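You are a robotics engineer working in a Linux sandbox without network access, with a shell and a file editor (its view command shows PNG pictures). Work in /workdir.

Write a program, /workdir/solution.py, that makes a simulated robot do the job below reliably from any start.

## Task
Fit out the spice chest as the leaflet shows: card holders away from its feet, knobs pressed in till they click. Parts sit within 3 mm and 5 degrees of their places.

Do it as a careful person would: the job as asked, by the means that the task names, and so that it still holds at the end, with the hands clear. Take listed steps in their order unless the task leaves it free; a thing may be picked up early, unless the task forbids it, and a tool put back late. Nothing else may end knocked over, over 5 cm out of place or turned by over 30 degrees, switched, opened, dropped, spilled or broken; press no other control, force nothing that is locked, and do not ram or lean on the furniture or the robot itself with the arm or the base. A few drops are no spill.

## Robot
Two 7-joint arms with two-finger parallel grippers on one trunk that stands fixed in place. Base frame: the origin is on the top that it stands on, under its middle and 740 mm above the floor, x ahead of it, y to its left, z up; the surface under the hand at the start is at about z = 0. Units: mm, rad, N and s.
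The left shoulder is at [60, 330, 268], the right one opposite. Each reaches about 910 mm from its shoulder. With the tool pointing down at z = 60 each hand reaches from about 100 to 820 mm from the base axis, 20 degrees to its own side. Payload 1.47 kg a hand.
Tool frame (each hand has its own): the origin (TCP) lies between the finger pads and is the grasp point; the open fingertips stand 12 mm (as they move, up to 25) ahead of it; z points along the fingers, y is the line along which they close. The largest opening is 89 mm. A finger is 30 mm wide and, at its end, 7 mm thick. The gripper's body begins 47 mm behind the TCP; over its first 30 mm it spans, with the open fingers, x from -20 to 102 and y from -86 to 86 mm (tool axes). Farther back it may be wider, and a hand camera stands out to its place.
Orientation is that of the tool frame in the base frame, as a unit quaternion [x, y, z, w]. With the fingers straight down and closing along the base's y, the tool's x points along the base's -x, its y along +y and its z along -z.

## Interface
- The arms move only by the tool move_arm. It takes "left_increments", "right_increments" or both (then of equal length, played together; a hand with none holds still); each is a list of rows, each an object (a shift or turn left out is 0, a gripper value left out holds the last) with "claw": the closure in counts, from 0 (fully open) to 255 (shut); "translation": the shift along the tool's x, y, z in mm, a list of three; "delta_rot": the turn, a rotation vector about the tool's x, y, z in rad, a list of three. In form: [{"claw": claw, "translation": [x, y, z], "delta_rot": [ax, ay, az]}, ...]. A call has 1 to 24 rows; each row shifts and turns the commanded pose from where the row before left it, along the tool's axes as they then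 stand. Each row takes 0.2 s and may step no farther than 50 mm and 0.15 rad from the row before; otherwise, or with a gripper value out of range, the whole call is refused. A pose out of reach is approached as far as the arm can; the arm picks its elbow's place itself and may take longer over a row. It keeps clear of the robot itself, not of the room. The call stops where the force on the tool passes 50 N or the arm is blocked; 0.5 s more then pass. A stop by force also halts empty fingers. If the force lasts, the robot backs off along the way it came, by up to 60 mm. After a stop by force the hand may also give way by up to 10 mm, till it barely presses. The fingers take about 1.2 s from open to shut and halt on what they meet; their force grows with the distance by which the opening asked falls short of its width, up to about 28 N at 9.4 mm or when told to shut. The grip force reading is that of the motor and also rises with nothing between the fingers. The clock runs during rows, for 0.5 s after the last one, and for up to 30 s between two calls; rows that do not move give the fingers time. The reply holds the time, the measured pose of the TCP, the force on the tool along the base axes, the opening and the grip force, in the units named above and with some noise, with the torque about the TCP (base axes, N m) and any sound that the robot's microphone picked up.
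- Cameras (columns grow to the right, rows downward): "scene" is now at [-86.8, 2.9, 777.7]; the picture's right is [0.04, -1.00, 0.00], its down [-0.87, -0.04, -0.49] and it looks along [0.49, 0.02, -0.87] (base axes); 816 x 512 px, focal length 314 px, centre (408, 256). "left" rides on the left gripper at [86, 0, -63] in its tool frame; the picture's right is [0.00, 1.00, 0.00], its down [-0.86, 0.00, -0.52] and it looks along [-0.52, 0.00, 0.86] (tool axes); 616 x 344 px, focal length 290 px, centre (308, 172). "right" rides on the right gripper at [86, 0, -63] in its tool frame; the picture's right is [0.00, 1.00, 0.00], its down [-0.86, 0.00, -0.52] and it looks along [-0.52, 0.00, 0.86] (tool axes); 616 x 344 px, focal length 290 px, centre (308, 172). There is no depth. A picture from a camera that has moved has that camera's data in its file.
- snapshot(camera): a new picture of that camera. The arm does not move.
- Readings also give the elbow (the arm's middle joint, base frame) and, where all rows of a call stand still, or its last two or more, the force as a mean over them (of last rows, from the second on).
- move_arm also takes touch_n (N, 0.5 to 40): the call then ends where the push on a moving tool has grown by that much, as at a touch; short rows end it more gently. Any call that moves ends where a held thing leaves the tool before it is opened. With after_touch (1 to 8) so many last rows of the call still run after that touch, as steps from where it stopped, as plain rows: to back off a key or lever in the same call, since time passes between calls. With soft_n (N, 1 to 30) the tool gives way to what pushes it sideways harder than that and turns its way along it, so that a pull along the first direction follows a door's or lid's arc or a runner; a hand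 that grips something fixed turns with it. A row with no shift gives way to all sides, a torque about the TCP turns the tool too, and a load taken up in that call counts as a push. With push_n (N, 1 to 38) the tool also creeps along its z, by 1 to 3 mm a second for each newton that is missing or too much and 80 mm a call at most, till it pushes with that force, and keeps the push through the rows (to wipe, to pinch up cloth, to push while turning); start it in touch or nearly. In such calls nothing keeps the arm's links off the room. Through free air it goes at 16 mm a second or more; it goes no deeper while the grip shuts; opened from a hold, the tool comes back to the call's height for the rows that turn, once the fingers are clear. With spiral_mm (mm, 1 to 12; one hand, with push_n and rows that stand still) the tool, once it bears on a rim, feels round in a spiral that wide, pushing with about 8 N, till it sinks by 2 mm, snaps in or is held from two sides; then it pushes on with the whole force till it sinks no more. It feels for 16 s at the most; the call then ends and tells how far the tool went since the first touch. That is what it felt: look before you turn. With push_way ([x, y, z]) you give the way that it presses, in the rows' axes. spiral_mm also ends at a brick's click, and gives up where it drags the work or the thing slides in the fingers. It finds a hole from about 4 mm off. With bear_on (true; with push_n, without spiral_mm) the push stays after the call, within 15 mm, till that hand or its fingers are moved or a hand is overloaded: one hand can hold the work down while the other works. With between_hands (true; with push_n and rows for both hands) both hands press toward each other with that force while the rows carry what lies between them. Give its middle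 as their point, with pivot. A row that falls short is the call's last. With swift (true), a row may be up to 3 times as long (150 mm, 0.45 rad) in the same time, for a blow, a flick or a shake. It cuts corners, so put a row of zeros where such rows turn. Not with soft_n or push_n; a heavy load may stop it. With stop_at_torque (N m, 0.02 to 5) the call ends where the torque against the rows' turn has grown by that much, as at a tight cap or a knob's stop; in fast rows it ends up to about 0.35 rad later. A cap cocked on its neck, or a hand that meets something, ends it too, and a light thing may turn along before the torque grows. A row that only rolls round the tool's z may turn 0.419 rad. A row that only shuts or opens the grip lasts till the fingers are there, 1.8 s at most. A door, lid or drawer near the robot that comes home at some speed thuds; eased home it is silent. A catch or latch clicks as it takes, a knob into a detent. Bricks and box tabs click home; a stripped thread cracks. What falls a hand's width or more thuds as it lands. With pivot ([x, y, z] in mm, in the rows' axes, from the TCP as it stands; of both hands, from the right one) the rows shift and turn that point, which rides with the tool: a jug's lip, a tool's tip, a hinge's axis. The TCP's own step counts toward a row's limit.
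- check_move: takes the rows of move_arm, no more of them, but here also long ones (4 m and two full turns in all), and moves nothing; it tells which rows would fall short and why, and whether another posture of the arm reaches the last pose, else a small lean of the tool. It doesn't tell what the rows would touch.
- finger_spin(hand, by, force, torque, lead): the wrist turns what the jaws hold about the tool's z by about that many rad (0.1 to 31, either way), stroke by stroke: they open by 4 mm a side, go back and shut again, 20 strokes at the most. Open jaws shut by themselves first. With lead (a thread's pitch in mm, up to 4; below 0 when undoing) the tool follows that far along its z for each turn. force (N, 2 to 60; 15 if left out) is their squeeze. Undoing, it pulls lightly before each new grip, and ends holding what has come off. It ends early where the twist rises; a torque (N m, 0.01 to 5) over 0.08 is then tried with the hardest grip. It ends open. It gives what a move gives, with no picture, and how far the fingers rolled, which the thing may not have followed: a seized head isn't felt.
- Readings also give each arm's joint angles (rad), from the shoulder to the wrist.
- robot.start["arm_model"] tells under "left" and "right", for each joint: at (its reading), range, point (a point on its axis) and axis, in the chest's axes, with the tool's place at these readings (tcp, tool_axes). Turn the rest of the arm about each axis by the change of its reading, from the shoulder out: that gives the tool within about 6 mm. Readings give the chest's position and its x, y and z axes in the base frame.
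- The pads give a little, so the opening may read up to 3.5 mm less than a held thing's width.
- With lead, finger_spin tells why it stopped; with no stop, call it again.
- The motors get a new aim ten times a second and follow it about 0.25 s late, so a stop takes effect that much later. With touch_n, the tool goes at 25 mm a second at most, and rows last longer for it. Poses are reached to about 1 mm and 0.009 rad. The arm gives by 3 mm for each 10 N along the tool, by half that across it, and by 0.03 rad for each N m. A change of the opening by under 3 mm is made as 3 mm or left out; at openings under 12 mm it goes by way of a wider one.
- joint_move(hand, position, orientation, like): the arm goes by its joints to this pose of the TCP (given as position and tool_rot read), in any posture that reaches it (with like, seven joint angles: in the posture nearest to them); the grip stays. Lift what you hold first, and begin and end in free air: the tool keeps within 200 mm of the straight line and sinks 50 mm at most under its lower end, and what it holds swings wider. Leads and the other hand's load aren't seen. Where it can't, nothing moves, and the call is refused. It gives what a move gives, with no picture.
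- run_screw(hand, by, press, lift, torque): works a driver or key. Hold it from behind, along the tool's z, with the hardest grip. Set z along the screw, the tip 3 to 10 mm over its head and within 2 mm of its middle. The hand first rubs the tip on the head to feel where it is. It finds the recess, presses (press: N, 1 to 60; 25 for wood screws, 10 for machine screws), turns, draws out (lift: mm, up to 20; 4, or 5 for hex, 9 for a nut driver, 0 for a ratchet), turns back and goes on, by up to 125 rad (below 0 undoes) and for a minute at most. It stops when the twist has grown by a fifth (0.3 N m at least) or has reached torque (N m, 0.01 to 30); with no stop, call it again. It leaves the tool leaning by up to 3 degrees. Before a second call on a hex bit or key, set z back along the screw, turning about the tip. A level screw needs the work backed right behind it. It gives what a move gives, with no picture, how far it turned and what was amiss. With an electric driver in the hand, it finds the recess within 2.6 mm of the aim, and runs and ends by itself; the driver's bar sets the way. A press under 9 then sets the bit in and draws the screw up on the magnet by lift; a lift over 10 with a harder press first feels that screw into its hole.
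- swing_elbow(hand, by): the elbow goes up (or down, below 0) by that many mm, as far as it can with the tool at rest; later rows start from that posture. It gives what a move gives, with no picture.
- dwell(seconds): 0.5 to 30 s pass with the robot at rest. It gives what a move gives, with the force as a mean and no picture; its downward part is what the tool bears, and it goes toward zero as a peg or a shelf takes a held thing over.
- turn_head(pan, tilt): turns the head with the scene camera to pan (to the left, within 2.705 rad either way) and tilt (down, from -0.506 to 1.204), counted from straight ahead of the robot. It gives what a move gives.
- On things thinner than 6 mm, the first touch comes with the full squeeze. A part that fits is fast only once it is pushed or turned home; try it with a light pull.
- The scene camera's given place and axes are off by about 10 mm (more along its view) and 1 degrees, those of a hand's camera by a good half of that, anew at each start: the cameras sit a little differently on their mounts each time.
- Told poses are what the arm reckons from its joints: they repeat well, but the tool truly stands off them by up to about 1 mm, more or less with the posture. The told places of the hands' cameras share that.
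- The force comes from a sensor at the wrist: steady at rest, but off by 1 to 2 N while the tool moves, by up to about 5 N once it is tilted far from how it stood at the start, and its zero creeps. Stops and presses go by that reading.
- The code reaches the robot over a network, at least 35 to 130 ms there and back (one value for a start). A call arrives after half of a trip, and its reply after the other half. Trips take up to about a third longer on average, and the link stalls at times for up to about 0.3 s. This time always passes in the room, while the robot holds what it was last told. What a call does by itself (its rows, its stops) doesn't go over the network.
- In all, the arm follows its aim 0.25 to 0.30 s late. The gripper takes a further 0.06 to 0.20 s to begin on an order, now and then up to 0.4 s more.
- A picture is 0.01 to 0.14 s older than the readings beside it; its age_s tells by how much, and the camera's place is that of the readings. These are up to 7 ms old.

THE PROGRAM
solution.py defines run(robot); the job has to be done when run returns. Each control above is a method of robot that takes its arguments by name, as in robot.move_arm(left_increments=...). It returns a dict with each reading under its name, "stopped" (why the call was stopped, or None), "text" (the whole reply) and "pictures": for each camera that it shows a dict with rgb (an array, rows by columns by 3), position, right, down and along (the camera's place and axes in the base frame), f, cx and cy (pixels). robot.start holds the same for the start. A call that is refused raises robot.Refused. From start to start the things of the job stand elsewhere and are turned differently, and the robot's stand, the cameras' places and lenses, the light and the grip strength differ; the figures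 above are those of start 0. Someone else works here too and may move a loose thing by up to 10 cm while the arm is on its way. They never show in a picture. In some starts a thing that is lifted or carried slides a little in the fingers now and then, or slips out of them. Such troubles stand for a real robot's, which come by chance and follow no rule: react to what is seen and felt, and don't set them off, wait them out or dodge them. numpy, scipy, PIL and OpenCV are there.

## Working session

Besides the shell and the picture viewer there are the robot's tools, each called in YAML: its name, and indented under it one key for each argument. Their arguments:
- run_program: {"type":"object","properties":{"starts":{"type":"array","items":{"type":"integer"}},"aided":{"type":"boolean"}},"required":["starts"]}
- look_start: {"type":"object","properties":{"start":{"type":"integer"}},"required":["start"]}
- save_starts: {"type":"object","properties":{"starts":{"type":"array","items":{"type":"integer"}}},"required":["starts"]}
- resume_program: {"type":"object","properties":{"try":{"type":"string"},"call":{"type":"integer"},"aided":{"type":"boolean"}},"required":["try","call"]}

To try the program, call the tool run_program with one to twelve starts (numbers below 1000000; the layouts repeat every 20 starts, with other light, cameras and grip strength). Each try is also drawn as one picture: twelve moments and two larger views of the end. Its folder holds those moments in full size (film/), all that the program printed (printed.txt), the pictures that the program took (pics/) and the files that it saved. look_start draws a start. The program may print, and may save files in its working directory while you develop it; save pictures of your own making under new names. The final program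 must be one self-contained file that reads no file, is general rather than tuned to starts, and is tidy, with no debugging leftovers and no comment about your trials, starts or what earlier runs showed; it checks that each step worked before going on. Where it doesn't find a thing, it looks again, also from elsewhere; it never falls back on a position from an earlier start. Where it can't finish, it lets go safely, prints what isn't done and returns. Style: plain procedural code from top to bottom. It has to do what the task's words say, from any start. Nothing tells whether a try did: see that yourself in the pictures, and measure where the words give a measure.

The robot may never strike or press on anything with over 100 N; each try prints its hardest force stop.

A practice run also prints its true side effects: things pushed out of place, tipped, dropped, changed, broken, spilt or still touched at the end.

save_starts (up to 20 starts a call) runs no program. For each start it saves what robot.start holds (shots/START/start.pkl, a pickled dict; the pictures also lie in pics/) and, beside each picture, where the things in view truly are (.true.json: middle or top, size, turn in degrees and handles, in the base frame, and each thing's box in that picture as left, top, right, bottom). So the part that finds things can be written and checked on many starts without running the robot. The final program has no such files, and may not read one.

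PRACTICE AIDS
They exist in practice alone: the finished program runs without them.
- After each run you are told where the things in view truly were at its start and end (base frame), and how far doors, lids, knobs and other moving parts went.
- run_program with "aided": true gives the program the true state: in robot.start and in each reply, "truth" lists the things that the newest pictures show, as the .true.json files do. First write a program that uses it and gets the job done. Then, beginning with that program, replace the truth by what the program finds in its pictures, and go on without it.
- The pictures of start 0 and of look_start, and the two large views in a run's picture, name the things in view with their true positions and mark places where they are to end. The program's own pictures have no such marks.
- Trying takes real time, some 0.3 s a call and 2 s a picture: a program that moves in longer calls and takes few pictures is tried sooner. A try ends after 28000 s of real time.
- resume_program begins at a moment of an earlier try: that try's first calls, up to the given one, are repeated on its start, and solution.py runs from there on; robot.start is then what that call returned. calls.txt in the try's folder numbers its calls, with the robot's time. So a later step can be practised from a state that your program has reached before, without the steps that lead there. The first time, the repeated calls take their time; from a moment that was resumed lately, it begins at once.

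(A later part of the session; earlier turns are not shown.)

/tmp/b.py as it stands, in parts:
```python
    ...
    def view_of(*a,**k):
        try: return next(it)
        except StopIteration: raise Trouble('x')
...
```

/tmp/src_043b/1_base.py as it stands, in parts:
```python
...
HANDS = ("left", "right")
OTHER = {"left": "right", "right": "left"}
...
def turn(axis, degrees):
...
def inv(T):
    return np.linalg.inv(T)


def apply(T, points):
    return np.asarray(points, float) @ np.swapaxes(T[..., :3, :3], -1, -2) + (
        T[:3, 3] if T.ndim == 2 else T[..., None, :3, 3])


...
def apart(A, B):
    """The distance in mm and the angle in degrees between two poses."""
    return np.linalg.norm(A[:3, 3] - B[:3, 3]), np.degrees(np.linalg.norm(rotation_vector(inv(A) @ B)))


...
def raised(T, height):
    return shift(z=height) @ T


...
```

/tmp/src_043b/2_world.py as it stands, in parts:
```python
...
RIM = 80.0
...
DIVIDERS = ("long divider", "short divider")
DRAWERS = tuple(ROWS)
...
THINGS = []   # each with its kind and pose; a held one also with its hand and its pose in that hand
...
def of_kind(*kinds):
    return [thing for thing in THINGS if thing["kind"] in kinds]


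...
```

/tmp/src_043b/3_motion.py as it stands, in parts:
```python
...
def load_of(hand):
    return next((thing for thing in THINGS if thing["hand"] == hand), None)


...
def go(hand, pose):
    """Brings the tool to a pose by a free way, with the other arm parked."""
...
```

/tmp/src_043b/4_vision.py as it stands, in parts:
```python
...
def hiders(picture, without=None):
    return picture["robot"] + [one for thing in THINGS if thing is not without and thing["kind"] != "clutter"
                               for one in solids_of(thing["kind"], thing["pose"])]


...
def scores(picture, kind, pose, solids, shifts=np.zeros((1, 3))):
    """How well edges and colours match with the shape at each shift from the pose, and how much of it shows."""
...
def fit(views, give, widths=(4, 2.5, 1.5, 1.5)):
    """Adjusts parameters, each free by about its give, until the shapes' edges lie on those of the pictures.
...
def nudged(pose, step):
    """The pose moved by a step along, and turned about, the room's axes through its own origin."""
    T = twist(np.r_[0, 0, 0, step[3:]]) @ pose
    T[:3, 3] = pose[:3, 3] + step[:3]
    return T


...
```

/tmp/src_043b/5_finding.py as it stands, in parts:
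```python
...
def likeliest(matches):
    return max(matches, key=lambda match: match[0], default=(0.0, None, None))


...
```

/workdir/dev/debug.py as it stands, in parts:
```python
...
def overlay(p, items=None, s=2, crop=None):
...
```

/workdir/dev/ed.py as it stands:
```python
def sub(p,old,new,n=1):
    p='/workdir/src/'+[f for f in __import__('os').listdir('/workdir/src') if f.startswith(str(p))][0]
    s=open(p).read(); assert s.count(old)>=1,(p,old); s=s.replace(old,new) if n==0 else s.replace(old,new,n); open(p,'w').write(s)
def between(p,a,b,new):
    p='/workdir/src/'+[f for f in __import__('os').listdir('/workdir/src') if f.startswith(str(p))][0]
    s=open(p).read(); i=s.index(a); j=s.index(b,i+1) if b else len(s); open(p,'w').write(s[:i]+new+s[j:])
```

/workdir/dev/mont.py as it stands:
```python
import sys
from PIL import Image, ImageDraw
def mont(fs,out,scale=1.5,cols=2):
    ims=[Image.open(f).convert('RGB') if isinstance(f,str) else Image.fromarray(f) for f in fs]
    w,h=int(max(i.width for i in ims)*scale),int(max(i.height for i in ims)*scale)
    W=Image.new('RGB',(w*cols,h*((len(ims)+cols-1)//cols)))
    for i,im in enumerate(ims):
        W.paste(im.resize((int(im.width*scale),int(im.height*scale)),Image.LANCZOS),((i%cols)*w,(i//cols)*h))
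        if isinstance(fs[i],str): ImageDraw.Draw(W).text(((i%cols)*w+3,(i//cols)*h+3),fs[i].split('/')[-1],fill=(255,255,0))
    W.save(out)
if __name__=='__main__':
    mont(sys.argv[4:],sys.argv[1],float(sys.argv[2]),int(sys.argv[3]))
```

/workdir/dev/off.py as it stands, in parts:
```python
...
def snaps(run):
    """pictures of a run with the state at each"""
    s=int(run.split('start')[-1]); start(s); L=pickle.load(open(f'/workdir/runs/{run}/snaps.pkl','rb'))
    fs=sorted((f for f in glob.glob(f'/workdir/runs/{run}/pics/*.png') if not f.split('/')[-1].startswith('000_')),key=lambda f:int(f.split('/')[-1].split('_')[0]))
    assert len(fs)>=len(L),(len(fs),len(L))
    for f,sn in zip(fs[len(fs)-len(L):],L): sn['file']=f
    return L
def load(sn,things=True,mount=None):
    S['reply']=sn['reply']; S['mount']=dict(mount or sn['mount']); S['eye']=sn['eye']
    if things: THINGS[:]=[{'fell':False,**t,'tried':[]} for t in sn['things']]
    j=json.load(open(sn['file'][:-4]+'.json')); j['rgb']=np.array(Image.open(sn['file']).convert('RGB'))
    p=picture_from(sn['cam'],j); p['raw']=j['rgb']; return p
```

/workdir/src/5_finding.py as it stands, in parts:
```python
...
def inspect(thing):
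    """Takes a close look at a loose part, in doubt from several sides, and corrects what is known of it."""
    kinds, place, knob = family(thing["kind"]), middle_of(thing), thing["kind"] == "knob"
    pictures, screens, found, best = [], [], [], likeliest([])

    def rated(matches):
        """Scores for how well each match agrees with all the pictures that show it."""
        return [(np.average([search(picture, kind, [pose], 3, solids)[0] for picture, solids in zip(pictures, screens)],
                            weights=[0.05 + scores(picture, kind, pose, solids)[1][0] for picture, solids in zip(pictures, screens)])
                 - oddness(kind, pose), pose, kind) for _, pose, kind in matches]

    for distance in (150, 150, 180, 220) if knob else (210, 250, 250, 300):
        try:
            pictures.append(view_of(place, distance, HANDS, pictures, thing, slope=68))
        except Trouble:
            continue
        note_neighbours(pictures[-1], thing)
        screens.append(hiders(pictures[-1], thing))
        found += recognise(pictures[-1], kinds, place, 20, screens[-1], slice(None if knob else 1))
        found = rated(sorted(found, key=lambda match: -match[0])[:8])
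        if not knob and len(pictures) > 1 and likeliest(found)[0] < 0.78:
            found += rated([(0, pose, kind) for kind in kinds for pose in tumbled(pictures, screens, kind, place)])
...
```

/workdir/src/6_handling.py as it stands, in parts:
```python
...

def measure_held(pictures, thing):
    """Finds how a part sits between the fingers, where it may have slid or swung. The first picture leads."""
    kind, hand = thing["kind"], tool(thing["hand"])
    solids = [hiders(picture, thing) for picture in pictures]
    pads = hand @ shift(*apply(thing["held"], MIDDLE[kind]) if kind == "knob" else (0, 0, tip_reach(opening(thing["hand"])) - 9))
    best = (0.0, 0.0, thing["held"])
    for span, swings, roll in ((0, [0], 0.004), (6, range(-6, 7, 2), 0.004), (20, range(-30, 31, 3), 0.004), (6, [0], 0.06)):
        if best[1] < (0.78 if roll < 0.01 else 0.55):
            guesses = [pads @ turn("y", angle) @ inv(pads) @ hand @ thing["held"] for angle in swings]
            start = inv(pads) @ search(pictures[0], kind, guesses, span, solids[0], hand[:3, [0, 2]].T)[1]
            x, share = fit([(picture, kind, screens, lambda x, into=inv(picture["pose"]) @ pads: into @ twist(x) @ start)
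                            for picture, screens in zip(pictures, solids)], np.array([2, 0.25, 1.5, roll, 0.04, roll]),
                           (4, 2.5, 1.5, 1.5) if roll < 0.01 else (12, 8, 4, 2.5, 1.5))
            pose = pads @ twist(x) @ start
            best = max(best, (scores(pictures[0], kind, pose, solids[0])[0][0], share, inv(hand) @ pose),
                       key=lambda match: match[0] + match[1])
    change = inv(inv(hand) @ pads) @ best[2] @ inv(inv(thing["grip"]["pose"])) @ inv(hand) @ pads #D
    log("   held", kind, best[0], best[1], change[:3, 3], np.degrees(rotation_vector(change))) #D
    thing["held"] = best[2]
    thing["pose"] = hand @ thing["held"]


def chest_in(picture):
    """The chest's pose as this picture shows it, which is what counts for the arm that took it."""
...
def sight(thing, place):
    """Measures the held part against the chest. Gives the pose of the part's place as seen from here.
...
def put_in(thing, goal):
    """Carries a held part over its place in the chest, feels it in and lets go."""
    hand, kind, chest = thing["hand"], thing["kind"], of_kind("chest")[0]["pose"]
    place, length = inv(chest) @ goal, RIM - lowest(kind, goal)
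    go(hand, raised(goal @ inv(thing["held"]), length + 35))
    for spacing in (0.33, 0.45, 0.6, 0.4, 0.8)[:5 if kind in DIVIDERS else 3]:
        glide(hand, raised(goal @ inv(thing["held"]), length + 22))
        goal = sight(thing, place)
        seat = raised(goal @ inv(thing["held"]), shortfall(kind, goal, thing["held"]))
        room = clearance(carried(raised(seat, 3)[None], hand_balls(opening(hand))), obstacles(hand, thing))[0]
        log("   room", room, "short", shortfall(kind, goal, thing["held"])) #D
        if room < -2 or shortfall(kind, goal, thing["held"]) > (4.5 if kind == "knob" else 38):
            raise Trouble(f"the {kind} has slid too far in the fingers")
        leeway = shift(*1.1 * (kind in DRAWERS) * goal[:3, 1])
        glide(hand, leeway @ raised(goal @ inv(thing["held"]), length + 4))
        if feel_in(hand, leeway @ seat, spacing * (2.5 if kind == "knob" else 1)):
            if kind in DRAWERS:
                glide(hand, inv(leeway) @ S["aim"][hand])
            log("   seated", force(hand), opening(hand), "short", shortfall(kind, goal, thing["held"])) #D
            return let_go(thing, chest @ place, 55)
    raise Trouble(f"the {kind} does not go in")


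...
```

```bash
cd /workdir; grep -n "" runs/043_start216/log.txt | sed -n '1,400p' | grep -n -i "short\|peck\|TROUBLE\|rack\|held" | head -90
```

```text
5:5:  13.2 fixture rack 0.72 0.96 (array([153.93,  95.08,   0.  ]), np.float64(-0.8))
22:22:  95.6 fixture rack 0.80 0.91 (array([134.97,  81.64,   0.  ]), np.float64(-0.8))
25:25: 116.2 rack [0.48 0.84 0.79 0.51 0.82 0.77 0.84 0.6  0.61]
35:35: 141.9    STOP: stopped in row 4 (right hand): the held thing left the tool; the commanded pose is now the measured one
36:36: 141.9 TROUBLE the long divider slipped out of the fingers
44:44: 190.6    held long divider 0.82 0.76 [ 0.03 -0.12  0.24] [-0.04  0.12  0.07]
45:45: 190.6    room 32.07 short 0.00
46:46: 200.2    peck 0 at -0.33 [ 1.6 -0.9  3.3] False
47:47: 200.2    seated [ 1.6 -0.9  3.3] 5.90 short 0.00
52:52: 220.0 PLAN short divider right True 0.39 [134.64  13.7   80.  ] [ 0. -0.  1.] -> [370.07  40.25  80.  ] [-0.  0.  1.] lean 0 width 6.00
53:53: 230.0    before grip short divider 0.91 1.00 [2.04 0.92 0.15] 0.02
60:60: 241.1 TROUBLE no view of that place
61:61: 269.4    peck 0 at -1.63 [ 0.6  0.1 -0.6] False
63:63: 280.1 PLAN short divider right True 0.48 [134.57  78.92  80.  ] [ 0. -0.  1.] -> [370.07  40.25  80.  ] [-0.  0.  1.] lean 0 width 6.00
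64:64: 290.0    before grip short divider 0.94 1.00 [0.42 1.21 0.31] 0.23
71:71: 301.8 TROUBLE no view of that place
72:72: 330.6    peck 0 at -1.39 [ 0.8  0.3 -0.4] False
74:74: 348.5 inspect short divider -> short divider 0.96 [135.22  14.91  80.  ] [-0. -0.  1.] 0
75:75: 348.5 PLAN short divider right True 1.00 [135.22  14.91  80.  ] [-0. -0.  1.] -> [370.07  40.25  80.  ] [-0.  0.  1.] lean 15 width 6.00
76:76: 354.1    before grip short divider 0.82 0.88 [2.44 0.54 0.17] 0.06
83:83: 388.9    held short divider 0.79 0.81 [-2.87 -0.09  0.2 ] [ 0.07  0.13 -0.19]
84:84: 388.9    room 4.86 short 29.42
85:85: 392.1    peck 0 at 42.67 [ 0.6  0.  -0.6] True
86:86: 394.6    peck 1 at 44.07 [ 0.4 -1.4  1.2] True
87:87: 401.5    peck 2 at -0.83 [ 0.8  0.5 -0.3] False
88:88: 401.5    seated [ 0.8  0.5 -0.3] 5.90 short 29.42
92:92: 415.6 DONE short divider
93:93: 427.0 inspect short divider -> short divider 0.96 [135.06  81.    80.  ] [-0.  0.  1.] 180
94:94: 427.0 PLAN short divider right True 0.46 [135.06  81.    80.  ] [-0.  0.  1.] -> [430.07  40.2   80.  ] [-0.  0.  1.] lean 0 width 6.00
95:95: 436.1    before grip short divider 0.93 1.00 [-1.64 -0.6   0.03] 0.03
102:102: 470.1    held short divider 0.68 0.59 [-0.94  0.21  2.22] [ 0.12 -0.98  0.03]
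103:103: 470.1    room 4.58 short 23.33
104:104: 476.9    peck 0 at 12.84 [1.  0.2 0.2] True
105:105: 479.8    peck 1 at 12.94 [1.9 0.1 0.4] True
106:106: 482.3    peck 2 at 12.84 [ 1.  -0.1  0.2] True
107:107: 484.9    peck 3 at 12.94 [0.8 0.  0. ] True
108:108: 487.8    peck 4 at 12.84 [1.9 0.3 0.2] True
109:109: 490.4    peck 5 at 12.74 [1.1 0.1 0.3] True
110:110: 493.1    peck 6 at 12.74 [ 1.2 -0.6  0.1] True
111:111: 495.9    peck 7 at 12.74 [1.9 0.1 0.5] True
112:112: 498.6    peck 8 at 12.74 [0.6 0.  0.2] True
113:113: 501.1    peck 9 at 13.74 [ 2.7  0.  -1.1] True
119:119: 525.6    held short divider 0.67 0.65 [-1.34  0.14  2.57] [ 0.14 -0.84 -0.04]
120:120: 525.6    room 4.52 short 23.09
121:121: 532.4    peck 0 at 12.78 [ 0.9 -0.6  0.1] True
122:122: 535.1    peck 1 at 12.88 [ 1.8 -0.3  0.2] True
123:123: 537.7    peck 2 at 12.98 [1.5 0.2 0.1] True
124:124: 540.3    peck 3 at 13.18 [1.  0.3 0. ] True
125:125: 543.1    peck 4 at 12.78 [2.4 0.3 0.4] True
126:126: 546.0    peck 5 at 12.88 [0.7 0.1 0.4] True
127:127: 548.9    peck 6 at 12.78 [ 1.3 -0.7 -0.1] True
128:128: 551.4    peck 7 at 12.98 [1.6 0.5 0.5] True
129:129: 554.0    peck 8 at 12.98 [ 0.6  0.3 -0.1] True
130:130: 556.7    peck 9 at 12.88 [ 2.3 -0.1  0.4] True
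136:136: 582.5    held short divider 0.69 0.64 [-1.15  0.35  2.6 ] [ 0.19 -0.95  0.07]
137:137: 582.5    room 4.60 short 23.09
138:138: 589.6    peck 0 at 12.52 [2.3 0.2 0.5] True
139:139: 592.3    peck 1 at 12.52 [ 2.3 -0.2  0.3] True
140:140: 595.0    peck 2 at 12.52 [ 4.1  0.8 -0.2] True
141:141: 597.6    peck 3 at 12.52 [1.5 0.  0. ] True
142:142: 600.3    peck 4 at 12.22 [ 4.   0.5 -0.1] True
143:143: 603.0    peck 5 at 12.32 [1.6 0.3 0.1] True
144:144: 605.8    peck 6 at 12.32 [ 1.5 -0.5 -0.1] True
145:145: 608.7    peck 7 at 12.32 [ 3.8  0.1 -0.4] True
146:146: 611.5    peck 8 at 12.22 [1.2 0.2 0.2] True
147:147: 614.3    peck 9 at 12.42 [ 4.1  0.7 -0.5] True
153:153: 639.4    held short divider 0.68 0.58 [-0.82  0.33  2.27] [-0.09 -1.32  0.14]
154:154: 639.4    room 4.71 short 23.57
155:155: 642.6    peck 0 at 50.16 [ 0.5 -0.2  0.3] True
156:156: 645.5    peck 1 at 49.96 [ 1.2  0.2 -0.4] True
157:157: 652.4    peck 2 at 12.16 [ 0.6 -0.1  0.5] True
158:158: 655.2    peck 3 at 12.26 [1.1 0.2 0.1] True
159:159: 658.0    peck 4 at 12.16 [2.4 0.2 0.5] True
160:160: 660.7    peck 5 at 12.46 [1.4 0.3 0.4] True
161:161: 663.5    peck 6 at 12.36 [ 1.7 -0.7 -0.2] True
162:162: 666.3    peck 7 at 12.46 [ 4.   0.1 -0.8] True
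163:163: 669.1    peck 8 at 12.16 [1.  0.1 0.2] True
164:164: 671.9    peck 9 at 12.36 [ 3.3 -0.2 -0.4] True
170:170: 696.7    held short divider 0.70 0.65 [-1.2   0.08  2.25] [-0.03 -1.09 -0.16]
171:171: 696.7    room 4.63 short 23.35
172:172: 700.6    peck 0 at 48.62 [ 1.7  0.  -0.5] True
173:173: 702.9    peck 1 at 50.42 [ 1.1  0.4 -0.1] True
174:174: 709.7    peck 2 at 12.62 [0.7 0.3 0.2] True
175:175: 712.2    peck 3 at 12.32 [ 0.6 -0.5  0.1] True
176:176: 715.0    peck 4 at 12.52 [ 3.8  0.4 -0.1] True
177:177: 717.7    peck 5 at 12.32 [1.  0.2 0.1] True
178:178: 720.5    peck 6 at 12.32 [ 1.  -0.6 -0.1] True
179:179: 723.3    peck 7 at 12.42 [ 3.9  0.6 -0.5] True
180:180: 726.0    peck 8 at 12.52 [0.4 0.  0. ] True
181:181: 729.0    peck 9 at 12.42 [ 3.5  0.6 -0.6] True
```

```bash
cd /workdir; python3 - <<'E'
exec(open('dev/ed.py').read())
sub(6,'''def measure_held(pictures, thing):
    """Finds how a part sits between the fingers, where it may have slid or swung. The first picture leads."""''','''def measure_held(pictures, thing, spins=(0,)):
    """Finds how a part sits between the fingers, where it may have slid or swung. The first picture leads.

    The spins are the ways round that the part may have been taken.
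    """''')
sub(6,'''    for span, swings, roll in ((0, [0], 0.004), (6, range(-6, 7, 2), 0.004), (20, range(-30, 31, 3), 0.004), (6, [0], 0.06)):
''','''    rounds = ((0, [0], 0.004), (6, range(-6, 7, 2), 0.004), (20, range(-30, 31, 3), 0.004), (6, [0], 0.06))
    for (span, swings, roll), spin in itertools.product(rounds, spins):
''')
sub(6,'''@ inv(pads) @ hand @ thing["held"] for angle in swings]''','''@ inv(pads) @ hand @ thing["held"] @ turn("z", spin) for angle in swings]''')
sub(6,'''    measure_held(pictures, thing)
    return chest @ place''','''    measure_held(pictures, thing, (0, 180) if thing["kind"] == "short divider" else (0,))
    return chest @ place''')
sub(6,'''        goal = sight(thing, place)
''','''        goal = sight(thing, place)
        if apart(goal, thing["pose"])[1] > 90:
            go(hand, raised(goal @ inv(thing["held"]), length + 35))
            continue
''')
sub(5,'''    pictures, screens, found, best = [], [], [], likeliest([])
''','''    across = thing["pose"][:3, 0] if thing["kind"] in DIVIDERS else None
    pictures, screens, found, best = [], [], [], likeliest([])
''')
sub(5,'''view_of(place, distance, HANDS, pictures, thing, slope=68)''','''view_of(place, distance, HANDS, pictures, thing, across, slope=68)''')
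E
cat > /tmp/c.py <<'E'
exec(open('/workdir/dev/off.py').read())
for run in sorted(os.listdir('/workdir/runs')):
    if not run.startswith('043'): continue
    L=snaps(run); n=0
    for i in range(len(L)-1):
        h=[t for t in L[i]['things'] if t['hand'] and t['kind']=='short divider']
        if h and L[i]['cam']==h[0]['hand'] and L[i+1]['cam']==OTHER[h[0]['hand']] and any(t['hand'] for t in L[i+1]['things']):
            n+=1
            if n>4: break
            _l=log; log=lambda *a:None
            own=load(L[i]); chest=chest_in(own); side=load(L[i+1]); side['pose']=chest@inv(chest_in(side))@side['pose']
            t=load_of(h[0]['hand']); h0=t['held'].copy(); out=[]
            for first in (0,180):
                t['held']=h0@turn('z',first); measure_held([side,own],t,(0,180)); out.append(round(apart(t['held'],h0)[1]))
                out.append(scores(side,'short divider',t['pose'],hiders(side,t))[0][0].round(2))
            log=_l
            print(run,i,out,flush=True)
E
python3 /tmp/c.py
```

```text
043_start200 24 [0, np.float64(0.8), 0, np.float64(0.8)]
043_start200 28 [0, np.float64(0.78), 0, np.float64(0.78)]
043_start201 20 [0, np.float64(0.77), 0, np.float64(0.77)]
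043_start201 24 [0, np.float64(0.78), 0, np.float64(0.78)]
043_start203 20 [0, np.float64(0.83), 0, np.float64(0.83)]
043_start203 24 [0, np.float64(0.83), 0, np.float64(0.83)]
043_start204 20 [0, np.float64(0.82), 0, np.float64(0.82)]
043_start204 24 [1, np.float64(0.81), 1, np.float64(0.81)]
043_start205 20 [0, np.float64(0.82), 0, np.float64(0.82)]
043_start205 24 [0, np.float64(0.82), 0, np.float64(0.82)]
043_start206 20 [0, np.float64(0.77), 0, np.float64(0.77)]
043_start206 24 [0, np.float64(0.81), 0, np.float64(0.81)]
043_start208 20 [0, np.float64(0.82), 0, np.float64(0.82)]
043_start208 24 [1, np.float64(0.81), 1, np.float64(0.81)]
043_start209 20 [2, np.float64(0.81), 2, np.float64(0.81)]
043_start209 24 [0, np.float64(0.79), 0, np.float64(0.79)]
043_start210 20 [0, np.float64(0.82), 0, np.float64(0.82)]
043_start210 24 [0, np.float64(0.82), 0, np.float64(0.82)]
043_start212 20 [0, np.float64(0.83), 0, np.float64(0.83)]
043_start212 24 [0, np.float64(0.81), 0, np.float64(0.81)]
043_start216 31 [0, np.float64(0.79), 0, np.float64(0.79)]
043_start216 36 [180, np.float64(0.77), 180, np.float64(0.77)]
043_start216 38 [180, np.float64(0.76), 180, np.float64(0.76)]
043_start216 40 [180, np.float64(0.78), 180, np.float64(0.78)]
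043_start218 25 [0, np.float64(0.78), 0, np.float64(0.78)]
043_start218 29 [0, np.float64(0.8), 0, np.float64(0.8)]
```

```bash
cd /workdir; grep -n "PLAN knob\|chest \|held knob\|TROUBLE\|DONE\|seated\|peck 9" runs/043_start206/log.txt | sed -n '/PLAN knob/,$p' | cut -c1-190 | head -80
```

```text
180: 798.1 PLAN knob right True 0.88 [352.4  173.5    6.85] [-0.97  0.    0.24] -> [210.25 299.96  80.  ] [-0. -0.  1.] lean 38 width 19.00
184: 821.9    chest 0.80 [-0.06  0.38 -0.11] [-0.02  0.04 -0.08]
185: 821.9    held knob 0.79 0.91 [ 0.89  0.11 -0.74] [-0.05  1.32  0.04]
188: 826.0    seated [-0.9  0.  -0.2] 18.40 short 2.50
196: 844.8 DONE knob
198: 858.3 PLAN knob left False 9.61 [106.01 201.45   6.85] [-0.97  0.    0.24] -> [ 243.21 -161.76    6.85] [-0.97  0.    0.24] lean 30 width 29.78
206: 918.7 PLAN knob left True 1.28 [ 280.36 -103.42    6.85] [-0.97 -0.    0.24] -> [270.25 300.03  80.  ] [-0. -0.  1.] lean 38 width 19.00
210: 941.5    chest 0.67 [ 0.17 -0.23 -0.07] [-0.08 -0.1  -0.05]
211: 941.5    held knob 0.67 0.91 [-0.47  0.14  0.59] [-0.03  1.47  0.02]
214: 945.6    seated [0.  0.1 0. ] 18.40 short 2.50
223: 972.3 DONE knob
225: 981.8 PLAN knob left True 0.95 [433.15 -87.08   6.85] [-0.97 -0.    0.24] -> [210.17 359.96  80.  ] [-0.  0.  1.] lean 38 width 19.00
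229:1009.4    chest 0.69 [ 0.42 -0.15  0.05] [ 0.02 -0.05 -0.15]
230:1009.4    held knob 0.69 0.88 [-0.33  0.21  0.03] [-0.08  1.65  0.07]
234:1015.8    seated [-0.3  0.1  0.2] 18.40 short 2.50
243:1043.4 DONE knob
245:1055.0 PLAN knob left False 4.14 [507.36  45.59   6.85] [-0.97 -0.    0.24] -> [ 338.24 -206.79    6.85] [-0.97  0.    0.24] lean 0 width 19.00
252:1107.7 PLAN knob left True 0.88 [ 338.67 -207.22    6.85] [-0.97  0.    0.24] -> [270.17 360.03  80.  ] [-0.  0.  1.] lean 38 width 19.00
256:1133.2    chest 0.68 [ 1.23 -3.43 -0.09] [ 0.17  0.04 -0.09]
257:1133.2    held knob 0.67 0.86 [-3.09  0.17  3.37] [ 0.01  3.53 -0.02]
268:1160.0    peck 9 at 4.60 [-0.5  0.3  0.5] True
269:1160.8    chest 0.58 [1.15 4.13 0.54] [-0.11 -0.13 -0.16]
270:1160.8    held knob 0.66 0.78 [-2.2   0.21  2.74] [ 0.02  4.23 -0.03]
281:1187.7    peck 9 at 4.57 [-0.4  0.4  0.3] True
282:1188.5    chest 0.58 [-0.54  3.34  0.16] [-0.08 -0.15 -0.15]
283:1188.5    held knob 0.60 0.76 [-1.71  0.15  2.06] [ 0.01  4.76 -0.02]
294:1215.8    peck 9 at 3.13 [-0.7  0.6  0.9] True
295:1215.8 TROUBLE the knob does not go in
300:1261.3 PLAN knob left False 7.13 [379.73 109.59   6.85] [-0.97  0.    0.24] -> [ 343.21 -211.76    6.85] [-0.97  0.    0.24] lean 15 width 28.53
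307:1318.6 PLAN knob left True 0.88 [ 337.95 -209.87    6.85] [-0.97  0.    0.24] -> [270.17 360.03  80.  ] [-0.  0.  1.] lean 38 width 19.00
311:1346.1    chest 0.59 [ 0.74  0.02 -0.05] [-0.05 -0.01  0.06]
312:1346.1    held knob 0.62 0.77 [-3.66  0.23  4.11] [-0.04  5.35  0.01]
323:1373.5    peck 9 at 3.13 [-0.6  0.8 -0.1] True
324:1374.3    chest 0.55 [1.   3.77 0.34] [-0.03 -0.15 -0.19]
325:1374.3    held knob 0.55 0.72 [-2.55  0.12  3.54] [-0.01  5.32 -0.01]
336:1401.0    peck 9 at 4.49 [-0.6  1.   0.3] True
337:1401.8    chest 0.60 [2.69 1.37 0.42] [-0.06  0.19  0.03]
338:1401.8    held knob 0.67 0.77 [-2.34  0.13  3.14] [-0.04  5.19  0.01]
349:1429.2    peck 9 at 4.22 [-0.4  0.6  0.2] True
350:1429.2 TROUBLE the knob does not go in
353:1456.8 PLAN knob left True 0.88 [415.84 -17.09  18.  ] [ 0. -0.  1.] -> [270.17 360.03  80.  ] [-0.  0.  1.] lean 38 width 19.00
356:1483.2    chest 0.61 [1.51 0.32 0.31] [-0.05  0.04  0.05]
357:1483.2    held knob 0.68 0.78 [-1.79  0.19  3.93] [-0.04 -0.86  0.01]
368:1510.7    peck 9 at 3.51 [-0.2  0.3  0.6] True
369:1511.5    chest 0.59 [1.96 0.36 0.24] [-0.09 -0.    0.1 ]
370:1511.5    held knob 0.68 0.82 [-1.62  0.22  3.74] [-0.04  1.35  0.01]
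381:1538.2    peck 9 at 4.23 [-0.6  0.5  0. ] True
382:1539.0    chest 0.66 [ 0.77 -3.55 -0.05] [ 0.2  -0.11 -0.16]
383:1539.0    held knob 0.66 0.74 [-1.33  0.18  3.35] [-0.05  1.74  0.02]
389:1551.1    seated [-1.5  0.7 -0.3] 18.40 short 2.50
395:1568.9 DONE knob
397:1577.9 PLAN knob left True 1.36 [ 336.48 -200.06    6.85] [-0.97  0.    0.24] -> [210.33 239.96  80.  ] [-0. -0.  1.] lean 38 width 19.00
401:1601.4    chest 0.80 [-0.37 -0.73 -0.56] [-0.03 -0.08 -0.09]
402:1601.4    held knob 0.72 0.85 [-1.18  0.36  0.39] [-0.15  1.05  0.12]
405:1605.2    seated [-0.4  0.3 -0.4] 18.40 short 3.04
413:1630.0 DONE knob
415:1639.8 PLAN knob right True 0.97 [186.96   0.11   6.85] [-0.97  0.    0.24] -> [270.33 240.03  80.  ] [-0. -0.  1.] lean 38 width 19.00
419:1664.1    chest 0.73 [-0.66 -0.45  0.13] [-0.21  0.05 -0.03]
420:1664.1    held knob 0.75 0.83 [ 0.6   0.09 -1.1 ] [-0.04  0.86  0.03]
423:1668.4    seated [-1.1  0.6 -0.4] 18.80 short 2.66
431:1686.8 DONE knob
```

```bash
cd /workdir; cat > /tmp/d.py <<'E'
exec(open('/workdir/dev/off.py').read())
L=snaps('043_start206')
idx=[i for i,sn in enumerate(L) if any(t['hand'] and t['kind']=='knob' for t in sn['things'])]
print([(i,round(L[i]['reply']['clock'])) for i in idx])
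ims=[]
for i in idx:
    if round(L[i]['reply']['clock']) in (941,942,1133,1346,1483):
        p=load(L[i]); t=load_of(L[i]['cam']); c=chest_in(p); measure_held([p],t)
        ims.append(overlay(p,[of_kind('chest')[0],t],s=1.5))
print(len(ims))
Image.fromarray(np.vstack([np.hstack(ims[:2]),np.hstack(ims[2:4])])).save('/workdir/pics/a.png')
E
python3 /tmp/d.py
```

```text
[(66, 822), (74, 942), (79, 1009), (88, 1133), (89, 1161), (90, 1188), (100, 1346), (101, 1374), (102, 1402), (106, 1483), (107, 1512), (108, 1539), (113, 1601), (118, 1664)]
 941.5    chest 0.67 [ 0.17 -0.23 -0.07] [-0.08 -0.1  -0.05]
 941.5    held knob 0.67 0.91 [-0.47  0.14  0.59] [-0.03  1.47  0.02]
1133.2    chest 0.68 [ 1.23 -3.43 -0.09] [ 0.17  0.04 -0.09]
1133.2    held knob 0.67 0.86 [-3.09  0.17  3.37] [ 0.01  3.53 -0.02]
1346.1    chest 0.59 [ 0.74  0.02 -0.05] [-0.05 -0.01  0.06]
1346.1    held knob 0.62 0.77 [-3.66  0.23  4.11] [-0.04  5.35  0.01]
1483.2    chest 0.61 [1.51 0.32 0.31] [-0.05  0.04  0.05]
1483.2    held knob 0.68 0.78 [-1.79  0.19  3.93] [-0.04 -0.86  0.01]
4
```

View /workdir/pics/a.png

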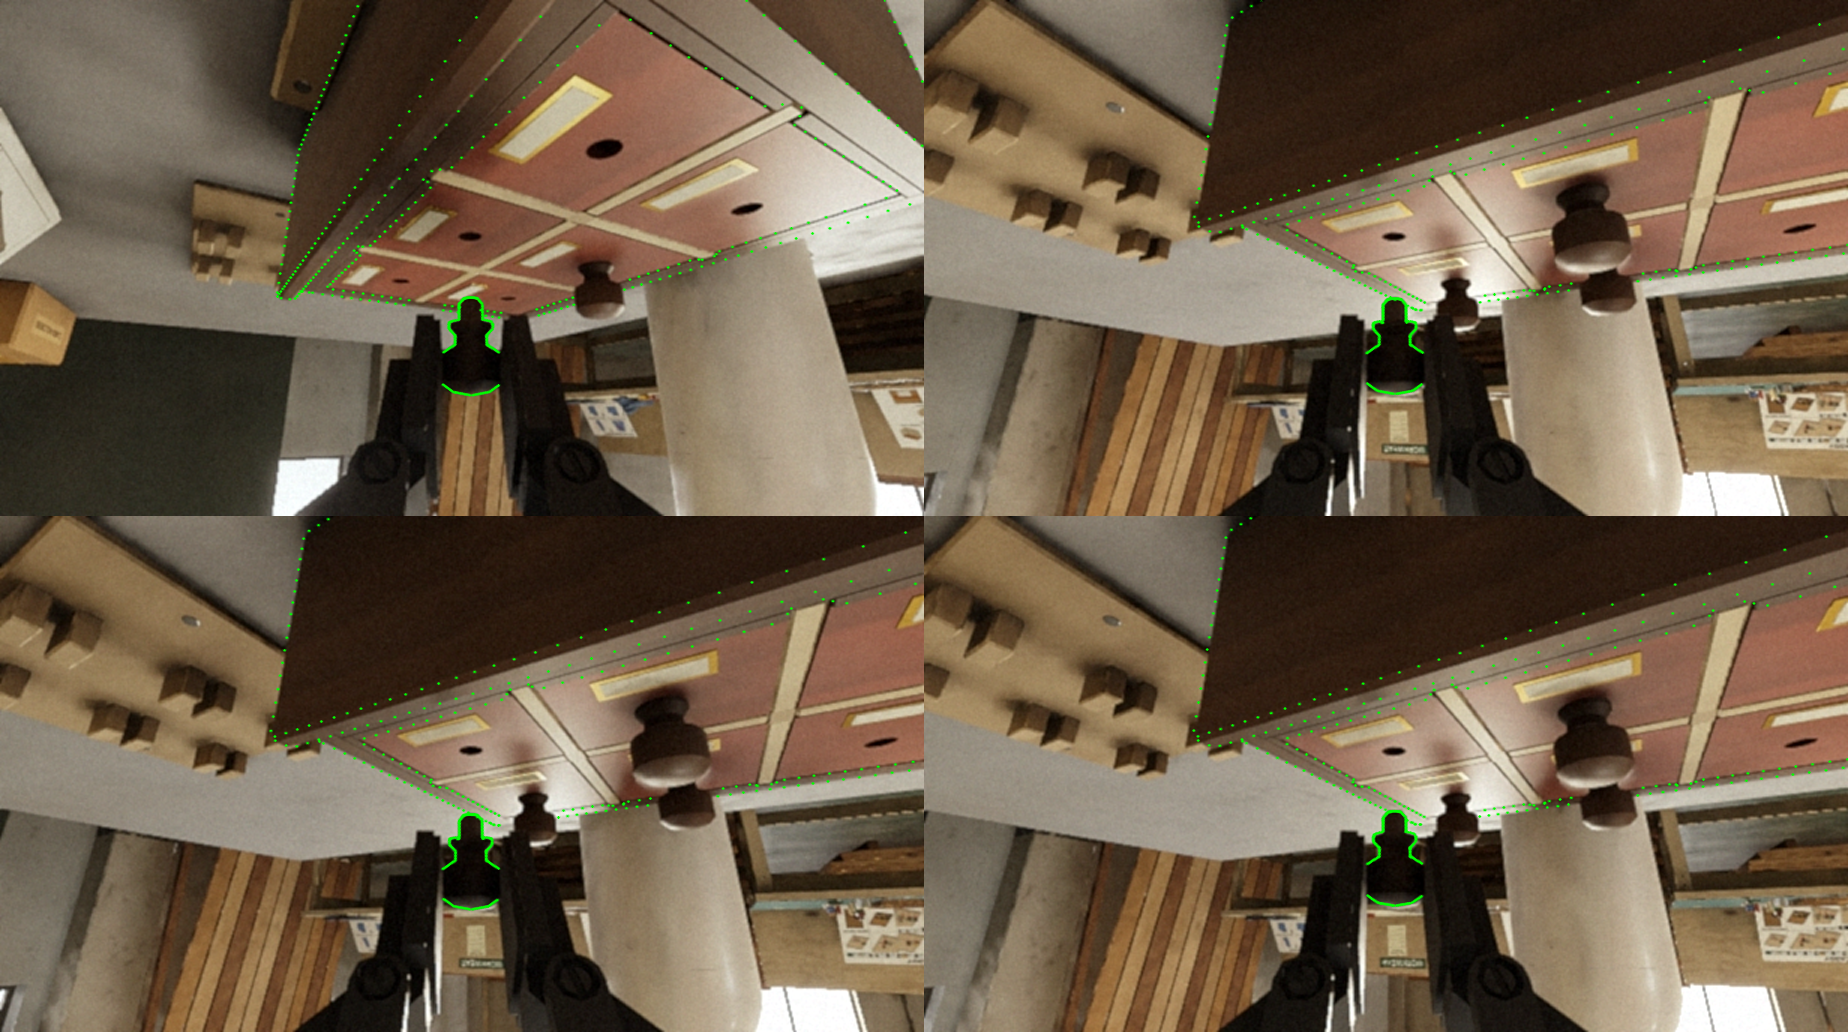

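```bash
cd /workdir; cat > /tmp/e.py <<'E'
import glob,re,numpy as np
rows=[]
for f in sorted(glob.glob('/workdir/runs/0[34]*/log.txt')):
    if int(f.split('/')[3][:3]) not in (31,43): continue
    L=open(f).read().split('\n')
    for i,l in enumerate(L):
        if 'held knob' in l and 'chest' in L[i-1]:
            num=lambda s:[float(x) for x in re.findall(r'-?\d+\.?\d*',s)]
            c=num(L[i-1]); h=num(l); k=-1; ok=False
            for m in L[i+1:i+16]:
                if 'peck' in m: k=int(m.split()[2])
                elif 'seated' in m: ok=True; break
                elif 'room' not in m: break
            rows.append((f.split('/')[3],c[0],c[1],c[2:5],h[1],h[2],h[3:6],k,ok))
print(len(rows),np.bincount([r[7] for r in rows if r[8]]),sum(not r[8] for r in rows))
for r in rows:
    if r[7]>0 or not r[8] or np.linalg.norm(r[3])>1.8 or np.linalg.norm(r[6])>2.5: print(r)
H=np.array([r[6] for r in rows if r[7]==0]); los=np.array([-.74,0,.67]); per=np.array([.67,0,.74])
print('los',np.percentile(H@los,[5,25,50,75,95]),'perp',np.percentile(H@per,[5,25,50,75,95]))
C=np.array([r[3] for r in rows if r[7]==0]); print(np.percentile(np.linalg.norm(C[:,:2],axis=1),[25,50,75,95]))
E
python3 /tmp/e.py
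```

```text
153 [102  16   5   6   3   3   3] 15
('031_start102', 1002.2, 0.58, [-1.72, 0.33, 0.35], 0.57, 0.86, [0.72, -0.07, -1.13], 2, True)
('031_start102', 1552.2, 0.6, [0.3, -2.22, 0.55], 0.49, 0.49, [0.58, -0.2, 1.37], 0, True)
('031_start103', 952.8, 0.76, [-0.15, 0.04, 0.05], 0.51, 0.8, [0.78, -0.01, -1.82], 1, True)
('031_start103', 1021.9, 0.81, [-0.34, -0.8, -0.04], 0.66, 0.89, [-0.4, -0.26, -0.46], 1, True)
('031_start103', 1195.7, 0.71, [0.92, 0.69, -0.68], 0.56, 0.99, [0.13, -0.05, 1.58], 4, True)
('031_start103', 1317.3, 0.6, [-0.09, -0.88, 0.02], 0.65, 0.82, [0.66, -0.26, -0.32], 9, False)
('031_start103', 1345.5, 0.68, [-0.55, -0.62, -0.41], 0.64, 0.88, [0.65, -0.22, -0.44], 6, True)
('031_start106', 1221.0, 0.7, [0.35, -3.15, -0.16], 0.72, 0.78, [-1.43, 0.05, 0.58], 3, True)
('031_start106', 1398.3, 0.84, [0.15, -0.31, -0.21], 0.76, 0.75, [-1.96, 0.04, 1.86], -1, False)
('031_start107', 1110.1, 0.74, [0.14, -0.17, -0.22], 0.69, 0.94, [-0.61, 0.06, -0.12], 1, True)
('031_start107', 1307.7, 0.62, [0.34, -0.07, -0.29], 0.83, 0.93, [-0.07, -0.0, 0.05], 1, True)
('031_start110', 1717.9, 0.54, [0.2, -1.45, 0.25], 0.85, 0.88, [0.49, -0.02, 0.32], 3, True)
('031_start111', 923.3, 0.65, [2.27, 2.45, -0.03], 0.69, 0.89, [0.81, -0.17, -0.35], 0, True)
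('031_start111', 1140.9, 0.73, [1.55, 1.11, -0.09], 0.74, 0.96, [0.19, 0.16, -0.64], 0, True)
('031_start111', 1248.8, 0.68, [2.66, 1.7, -0.13], 0.84, 0.93, [0.16, 0.13, -1.12], 0, True)
('031_start113', 1103.5, 0.52, [-0.25, -3.12, 0.55], 0.77, 0.92, [0.04, 0.09, -1.32], 5, True)
('031_start114', 723.2, 0.89, [0.72, -0.11, -0.13], 0.67, 0.94, [0.07, -0.12, -0.87], 3, True)
('031_start114', 1017.6, 0.74, [0.28, 0.75, -0.12], 0.76, 0.78, [-0.95, -0.41, -0.16], 9, False)
('031_start114', 1045.8, 0.79, [0.71, 0.5, 0.01], 0.78, 0.88, [-0.78, -0.38, -0.29], 3, True)
('031_start114', 1240.8, 0.76, [-0.13, -2.57, 0.24], 0.83, 0.89, [0.33, -0.03, -1.35], 0, True)
('031_start115', 854.5, 0.65, [0.2, -2.04, -0.21], 0.87, 0.91, [0.18, -0.01, 0.47], 9, False)
('031_start115', 884.5, 0.59, [-0.27, -1.95, 0.22], 0.87, 0.92, [0.11, -0.0, 0.48], 9, False)
('031_start115', 914.4, 0.66, [-0.23, -2.0, 0.32], 0.87, 0.91, [0.16, -0.05, 0.4], 0, True)
('031_start115', 1076.4, 0.83, [1.49, -0.15, -0.09], 0.75, 0.81, [-1.78, -0.61, 1.7], 0, True)
('031_start115', 1126.0, 0.68, [0.33, -2.52, 0.19], 0.85, 0.83, [0.2, 0.17, -0.57], 2, True)
('031_start116', 769.0, 0.8, [-0.17, -0.0, 0.03], 0.77, 0.87, [-0.6, -0.38, 0.45], 5, True)
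('031_start116', 982.0, 0.8, [1.05, -0.38, 0.27], 0.73, 0.88, [0.09, 0.02, -0.96], 1, True)
('031_start116', 1176.2, 0.74, [2.1, -0.08, -0.31], 0.84, 0.96, [0.0, 0.18, -0.02], 0, True)
('031_start117', 1066.4, 0.7, [-0.64, 0.02, -0.09], 0.83, 0.86, [1.4, 0.05, -2.09], 0, True)
('031_start117', 1125.0, 0.77, [0.06, -0.36, -0.25], 0.72, 0.86, [0.48, 0.02, -1.1], 1, True)
('031_start117', 1188.5, 0.73, [-0.28, -0.01, 0.02], 0.81, 0.94, [0.77, 0.1, -1.04], 1, True)
('031_start117', 1300.4, 0.81, [0.16, 0.39, -0.27], 0.86, 0.8, [0.78, -0.42, -0.06], 2, True)
('031_start117', 1412.2, 0.78, [0.46, 0.15, -0.46], 0.85, 0.81, [1.46, -0.26, -2.08], 1, True)
('031_start119', 1356.5, 0.61, [0.02, -2.02, 0.04], 0.84, 0.92, [-0.12, 0.11, -0.02], 0, True)
('031_start119', 1487.6, 0.52, [0.08, 2.59, -0.06], 0.84, 0.91, [0.53, 0.19, -0.08], 6, True)
('031_start119', 1564.4, 0.56, [0.22, 1.29, -0.73], 0.82, 0.75, [1.09, -0.2, 0.12], 6, True)
('043_start200', 1181.3, 0.47, [-0.7, -1.91, 0.49], 0.84, 0.86, [0.2, 0.26, 0.44], 2, True)
('043_start201', 854.0, 0.77, [0.5, -0.22, 0.05], 0.75, 0.96, [-0.13, -0.14, -0.5], 3, True)
('043_start201', 963.2, 0.87, [-0.27, -0.78, -0.04], 0.41, 0.58, [-0.38, 0.25, -0.24], 1, True)
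('043_start203', 1085.2, 0.67, [1.17, -0.76, -0.37], 0.78, 0.88, [1.58, -0.01, 1.7], 1, True)
('043_start203', 1316.8, 0.63, [0.39, -2.42, 0.31], 0.86, 0.81, [0.58, 0.19, -0.5], 1, True)
('043_start204', 843.6, 0.67, [0.34, 0.16, 0.07], 0.61, 0.95, [0.35, 0.04, -0.79], 1, True)
('043_start205', 1128.2, 0.85, [-0.09, 1.23, 0.24], 0.76, 0.83, [-1.01, 0.47, 2.68], 0, True)
('043_start206', 1009.4, 0.69, [0.42, -0.15, 0.05], 0.69, 0.88, [-0.33, 0.21, 0.03], 1, True)
('043_start206', 1133.2, 0.68, [1.23, -3.43, -0.09], 0.67, 0.86, [-3.09, 0.17, 3.37], 9, False)
('043_start206', 1160.8, 0.58, [1.15, 4.13, 0.54], 0.66, 0.78, [-2.2, 0.21, 2.74], 9, False)
('043_start206', 1188.5, 0.58, [-0.54, 3.34, 0.16], 0.6, 0.76, [-1.71, 0.15, 2.06], 9, False)
('043_start206', 1346.1, 0.59, [0.74, 0.02, -0.05], 0.62, 0.77, [-3.66, 0.23, 4.11], 9, False)
('043_start206', 1374.3, 0.55, [1.0, 3.77, 0.34], 0.55, 0.72, [-2.55, 0.12, 3.54], 9, False)
('043_start206', 1401.8, 0.6, [2.69, 1.37, 0.42], 0.67, 0.77, [-2.34, 0.13, 3.14], 9, False)
('043_start206', 1483.2, 0.61, [1.51, 0.32, 0.31], 0.68, 0.78, [-1.79, 0.19, 3.93], 9, False)
('043_start206', 1511.5, 0.59, [1.96, 0.36, 0.24], 0.68, 0.82, [-1.62, 0.22, 3.74], 9, False)
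('043_start206', 1539.0, 0.66, [0.77, -3.55, -0.05], 0.66, 0.74, [-1.33, 0.18, 3.35], 3, True)
('043_start208', 1053.2, 0.69, [-2.11, 1.45, -0.08], 0.77, 0.96, [-0.29, -0.04, -1.21], 4, True)
('043_start209', 801.2, 0.76, [-0.32, -0.97, -0.25], 0.64, 0.92, [-0.1, -0.06, 1.36], 1, True)
('043_start209', 928.4, 0.63, [-0.33, 0.43, 0.06], 0.71, 0.85, [0.12, -0.22, -0.53], 5, True)
('043_start209', 1233.2, 0.87, [-0.13, -1.06, 0.07], 0.61, 0.74, [-5.4, 0.23, 6.07], -1, False)
('043_start210', 1389.3, 0.73, [0.47, -0.52, -0.13], 0.55, 0.89, [0.98, 0.07, -0.77], 2, True)
('043_start210', 1629.7, 0.7, [0.68, 0.76, -0.44], 0.83, 0.91, [0.31, -0.34, -0.28], 4, True)
('043_start212', 667.6, 0.76, [-0.13, -0.47, 0.01], 0.77, 0.81, [-0.56, 0.08, -0.59], 1, True)
('043_start218', 992.0, 0.86, [-0.19, 0.28, 0.27], 0.61, 0.94, [0.33, -0.02, -1.09], 1, True)
('043_start218', 1256.5, 0.64, [-0.42, 0.02, -0.19], 0.83, 0.94, [1.81, 0.04, 2.1], 0, True)
('043_start218', 1348.2, 0.81, [0.09, 1.68, 0.8], 0.72, 0.72, [-3.07, 0.24, 3.18], -1, False)
los [-1.60987  -0.951475 -0.5782    0.12905   0.938635] perp [-0.762585 -0.48485  -0.1848    0.272675  1.397605]
[0.44533161 0.65230162 1.0370161  2.01975314]
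```

```bash
cd /workdir; cat > /tmp/f.py <<'E'
exec(open('/workdir/dev/off.py').read())
log=lambda *a:None
GIVE=np.array([2, 2, 1, 0.003, 0.003, 0.004])
def v2(picture,kinds,give=GIVE,widths=(4,2.5,1.5,1.5)):
    chest=of_kind('chest')[0]; into=inv(picture['pose'])
    parts=[chest]+[t for t in THINGS if t['done'] and t['kind'] in kinds]
    x,share=fit([(picture,t['kind'],hiders(picture,t),lambda x,p=inv(chest['pose'])@t['pose']: into@nudged(chest['pose'],x)@p) for t in parts],give,widths)
    return nudged(chest['pose'],x),share
out=[]
for run in sorted(os.listdir('/workdir/runs')):
    if run[:3] not in ('031','043') or hash(int(run.split('start')[1]))%2!=int(sys.argv[1]): continue
    L=snaps(run)
    for i,sn in enumerate(L):
        h=[t for t in sn['things'] if t['hand'] and t['kind']=='knob']
        if h and sn['cam']==h[0]['hand']:
            p=load(sn); c=of_kind('chest')[0]['pose']; t=load_of(sn['cam']); pt=inv(c)@t['pose']; pt=np.r_[pt[:2,3],RIM]
            res=[chest_in(p),v2(p,())[0],v2(p,DRAWERS+DIVIDERS)[0],v2(p,DRAWERS)[0],v2(p,DIVIDERS)[0],v2(p,DRAWERS+DIVIDERS,GIVE*[.5,.5,.5,.6,.6,.6])[0]]
            out.append((run,sn['reply']['clock'],np.array([apply(inv(c)@r,pt)-pt for r in res])))
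pickle.dump(out,open(f'/tmp/f{sys.argv[1]}.pkl','wb'))
E
(python3 /tmp/f.py 0 & python3 /tmp/f.py 1; wait); cat > /tmp/g.py <<'E'
import pickle,numpy as np
np.set_printoptions(precision=1,suppress=True,linewidth=200)
o=pickle.load(open('/tmp/f0.pkl','rb'))+pickle.load(open('/tmp/f1.pkl','rb'))
A=np.array([x[2] for x in o]); n=np.linalg.norm(A[...,:2],axis=2)
print(len(o)); print(np.round(np.percentile(n,[50,75,90,97,100],axis=0),2).tolist())
for x,m in zip(o,n):
    if m.max()>1.8: print(x[0],round(x[1]),*x[2][:,:2])
E
python3 /tmp/g.py
```

```text
153
[[0.78, 0.72, 0.66, 0.65, 0.7, 0.65], [1.27, 1.07, 0.88, 0.94, 1.02, 0.85], [2.18, 1.48, 1.22, 1.18, 1.41, 1.18], [3.51, 2.14, 1.65, 1.84, 1.89, 1.73], [4.57, 2.54, 4.04, 3.86, 4.27, 3.22]]
031_start102 1552 [ 0.2 -2.3] [ 0.2 -2.3] [ 0.4 -1.5] [ 0.4 -1.8] [ 0.4 -0.8] [ 0.5 -1.5]
031_start106 1221 [ 0.5 -3.4] [0.3 0. ] [ 0.2 -0.3] [ 0.1 -0.3] [ 0.1 -0.1] [ 0.2 -0.3]
031_start114 1241 [-0.2 -2.6] [ 0. -2.] [ 0.3 -0.7] [ 0.3 -0.6] [ 0.3 -0.6] [ 0.3 -0.7]
031_start116 1176 [2. 0.] [2. 0.] [ 0.6 -0.5] [-0.2 -0.4] [ 0.6 -0.3] [ 0.6 -0.5]
043_start200 1181 [-0.7 -2. ] [-0.7 -2. ] [-0.4 -0.5] [-0.   0.4] [-0.4 -0.9] [-0.3 -0.5]
043_start206 1133 [ 1.3 -3.6] [ 0.5 -0.4] [ 0.2 -0.7] [ 0.2 -0.6] [ 0.  -0.7] [ 0.2 -0.7]
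043_start206 1161 [1.  4.4] [ 0.1 -0.4] [ 0.1 -0.5] [-0.4 -0.8] [-0.2 -0.4] [ 0.1 -0.5]
043_start206 1188 [-0.7  3.6] [-0.3 -0.5] [-0.  -0.7] [-0.  -0.5] [ 0.2 -0.5] [-0.  -0.7]
043_start206 1374 [0.9 4. ] [1.1 0.2] [ 0.2 -0.8] [-0.4 -0.9] [-0.3 -0.4] [ 0.2 -0.8]
043_start206 1402 [2.9 1.4] [ 0.2 -0.4] [ 0.1 -0.7] [-0.3 -1. ] [-0.3 -0.8] [ 0.1 -0.7]
043_start206 1512 [1.9 0.4] [ 0.7 -0.4] [ 0.2 -0.8] [-0.  -0.9] [-0.1 -0.9] [ 0.2 -0.7]
043_start206 1539 [ 0.7 -3.7] [ 0.4 -0.7] [ 0.2 -0.9] [-0.3 -1.3] [-0.2 -0.8] [ 0.2 -0.9]
043_start208 1053 [-2.1  1.7] [-0.6  0.9] [-0.8  0.8] [-0.8  0.8] [-0.4  0.7] [-0.8  0.7]
043_start208 1290 [-0.3  0.6] [-0.3  0.6] [-1.7  1. ] [-1.7  1. ] [-1.5  0.9] [-1.6  0.9]
031_start107 1010 [0.4 1. ] [0.4 1. ] [0.9 0.8] [0.9 0.8] [1.9 1.5] [0.7 0.7]
031_start111 775 [1.  0.7] [0.  0.8] [1.5 0.8] [1.5 0.6] [1.4 0.6] [1.7 0.9]
031_start111 923 [2.5 2.1] [1.9 1.7] [3.4 2.1] [3.3 2.1] [3.6 2.3] [2.7 1.7]
031_start111 1028 [2. 1.] [2. 1.] [2.1 0.9] [1.8 0.3] [2.4 0.9] [2.1 0.8]
031_start111 1141 [1.4 1.2] [1.2 1.1] [1.3 1. ] [0.8 0.8] [1.2 0.6] [1.3 1.1]
031_start111 1249 [2.8 1.7] [2.1 0.9] [ 2.3 -0.5] [ 1.8 -0.6] [1.9 0.3] [ 2.2 -0.1]
031_start113 1104 [-0.3 -3.2] [ 0.  -1.6] [ 0.1 -1. ] [ 0.3 -0.3] [-0.2 -0.6] [ 0.1 -0.9]
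031_start115 854 [ 0.4 -2.1] [0.3 0.5] [ 0.3 -1.2] [ 0.5 -0.8] [ 0.3 -1. ] [ 0.2 -1.1]
031_start115 884 [-0.  -2.1] [-0. -2.] [ 0.2 -1.5] [ 0.4 -1. ] [-0.  -1.2] [ 0.2 -1.4]
031_start115 914 [-0.1 -2.1] [-0.1 -1.9] [ 0.  -1.2] [ 0.2 -1. ] [-0.1 -1.1] [ 0.  -1.2]
031_start115 1126 [ 0.3 -2.6] [ 0.3 -2.5] [ 0.8 -1.2] [ 0.  -3.4] [ 0.4 -1.5] [ 0.8 -1.1]
031_start119 1356 [ 0.1 -2. ] [ 0.1 -1.8] [-0.3 -0.4] [-0.2 -0.1] [-0.4  0. ] [-0.3 -0.4]
031_start119 1488 [-0.   2.3] [ 0.4 -0.9] [ 0.2 -0.7] [0.2 0.1] [ 0.2 -0.3] [ 0.2 -0.7]
043_start201 762 [ 0.4 -1. ] [ 0.4 -1. ] [-0.7 -0.6] [-0.5 -0.5] [-1.4 -1.3] [-0.7 -0.6]
043_start203 1317 [ 0.3 -2.2] [ 0.4 -1.6] [ 0.4 -1. ] [ 0.4 -1.6] [ 0.1 -1.5] [ 0.4 -1. ]
043_start205 746 [-0.2  1. ] [-0.2  1. ] [-0.5  0.7] [-0.4  0.8] [-1.7  1. ] [-0.5  0.7]
```

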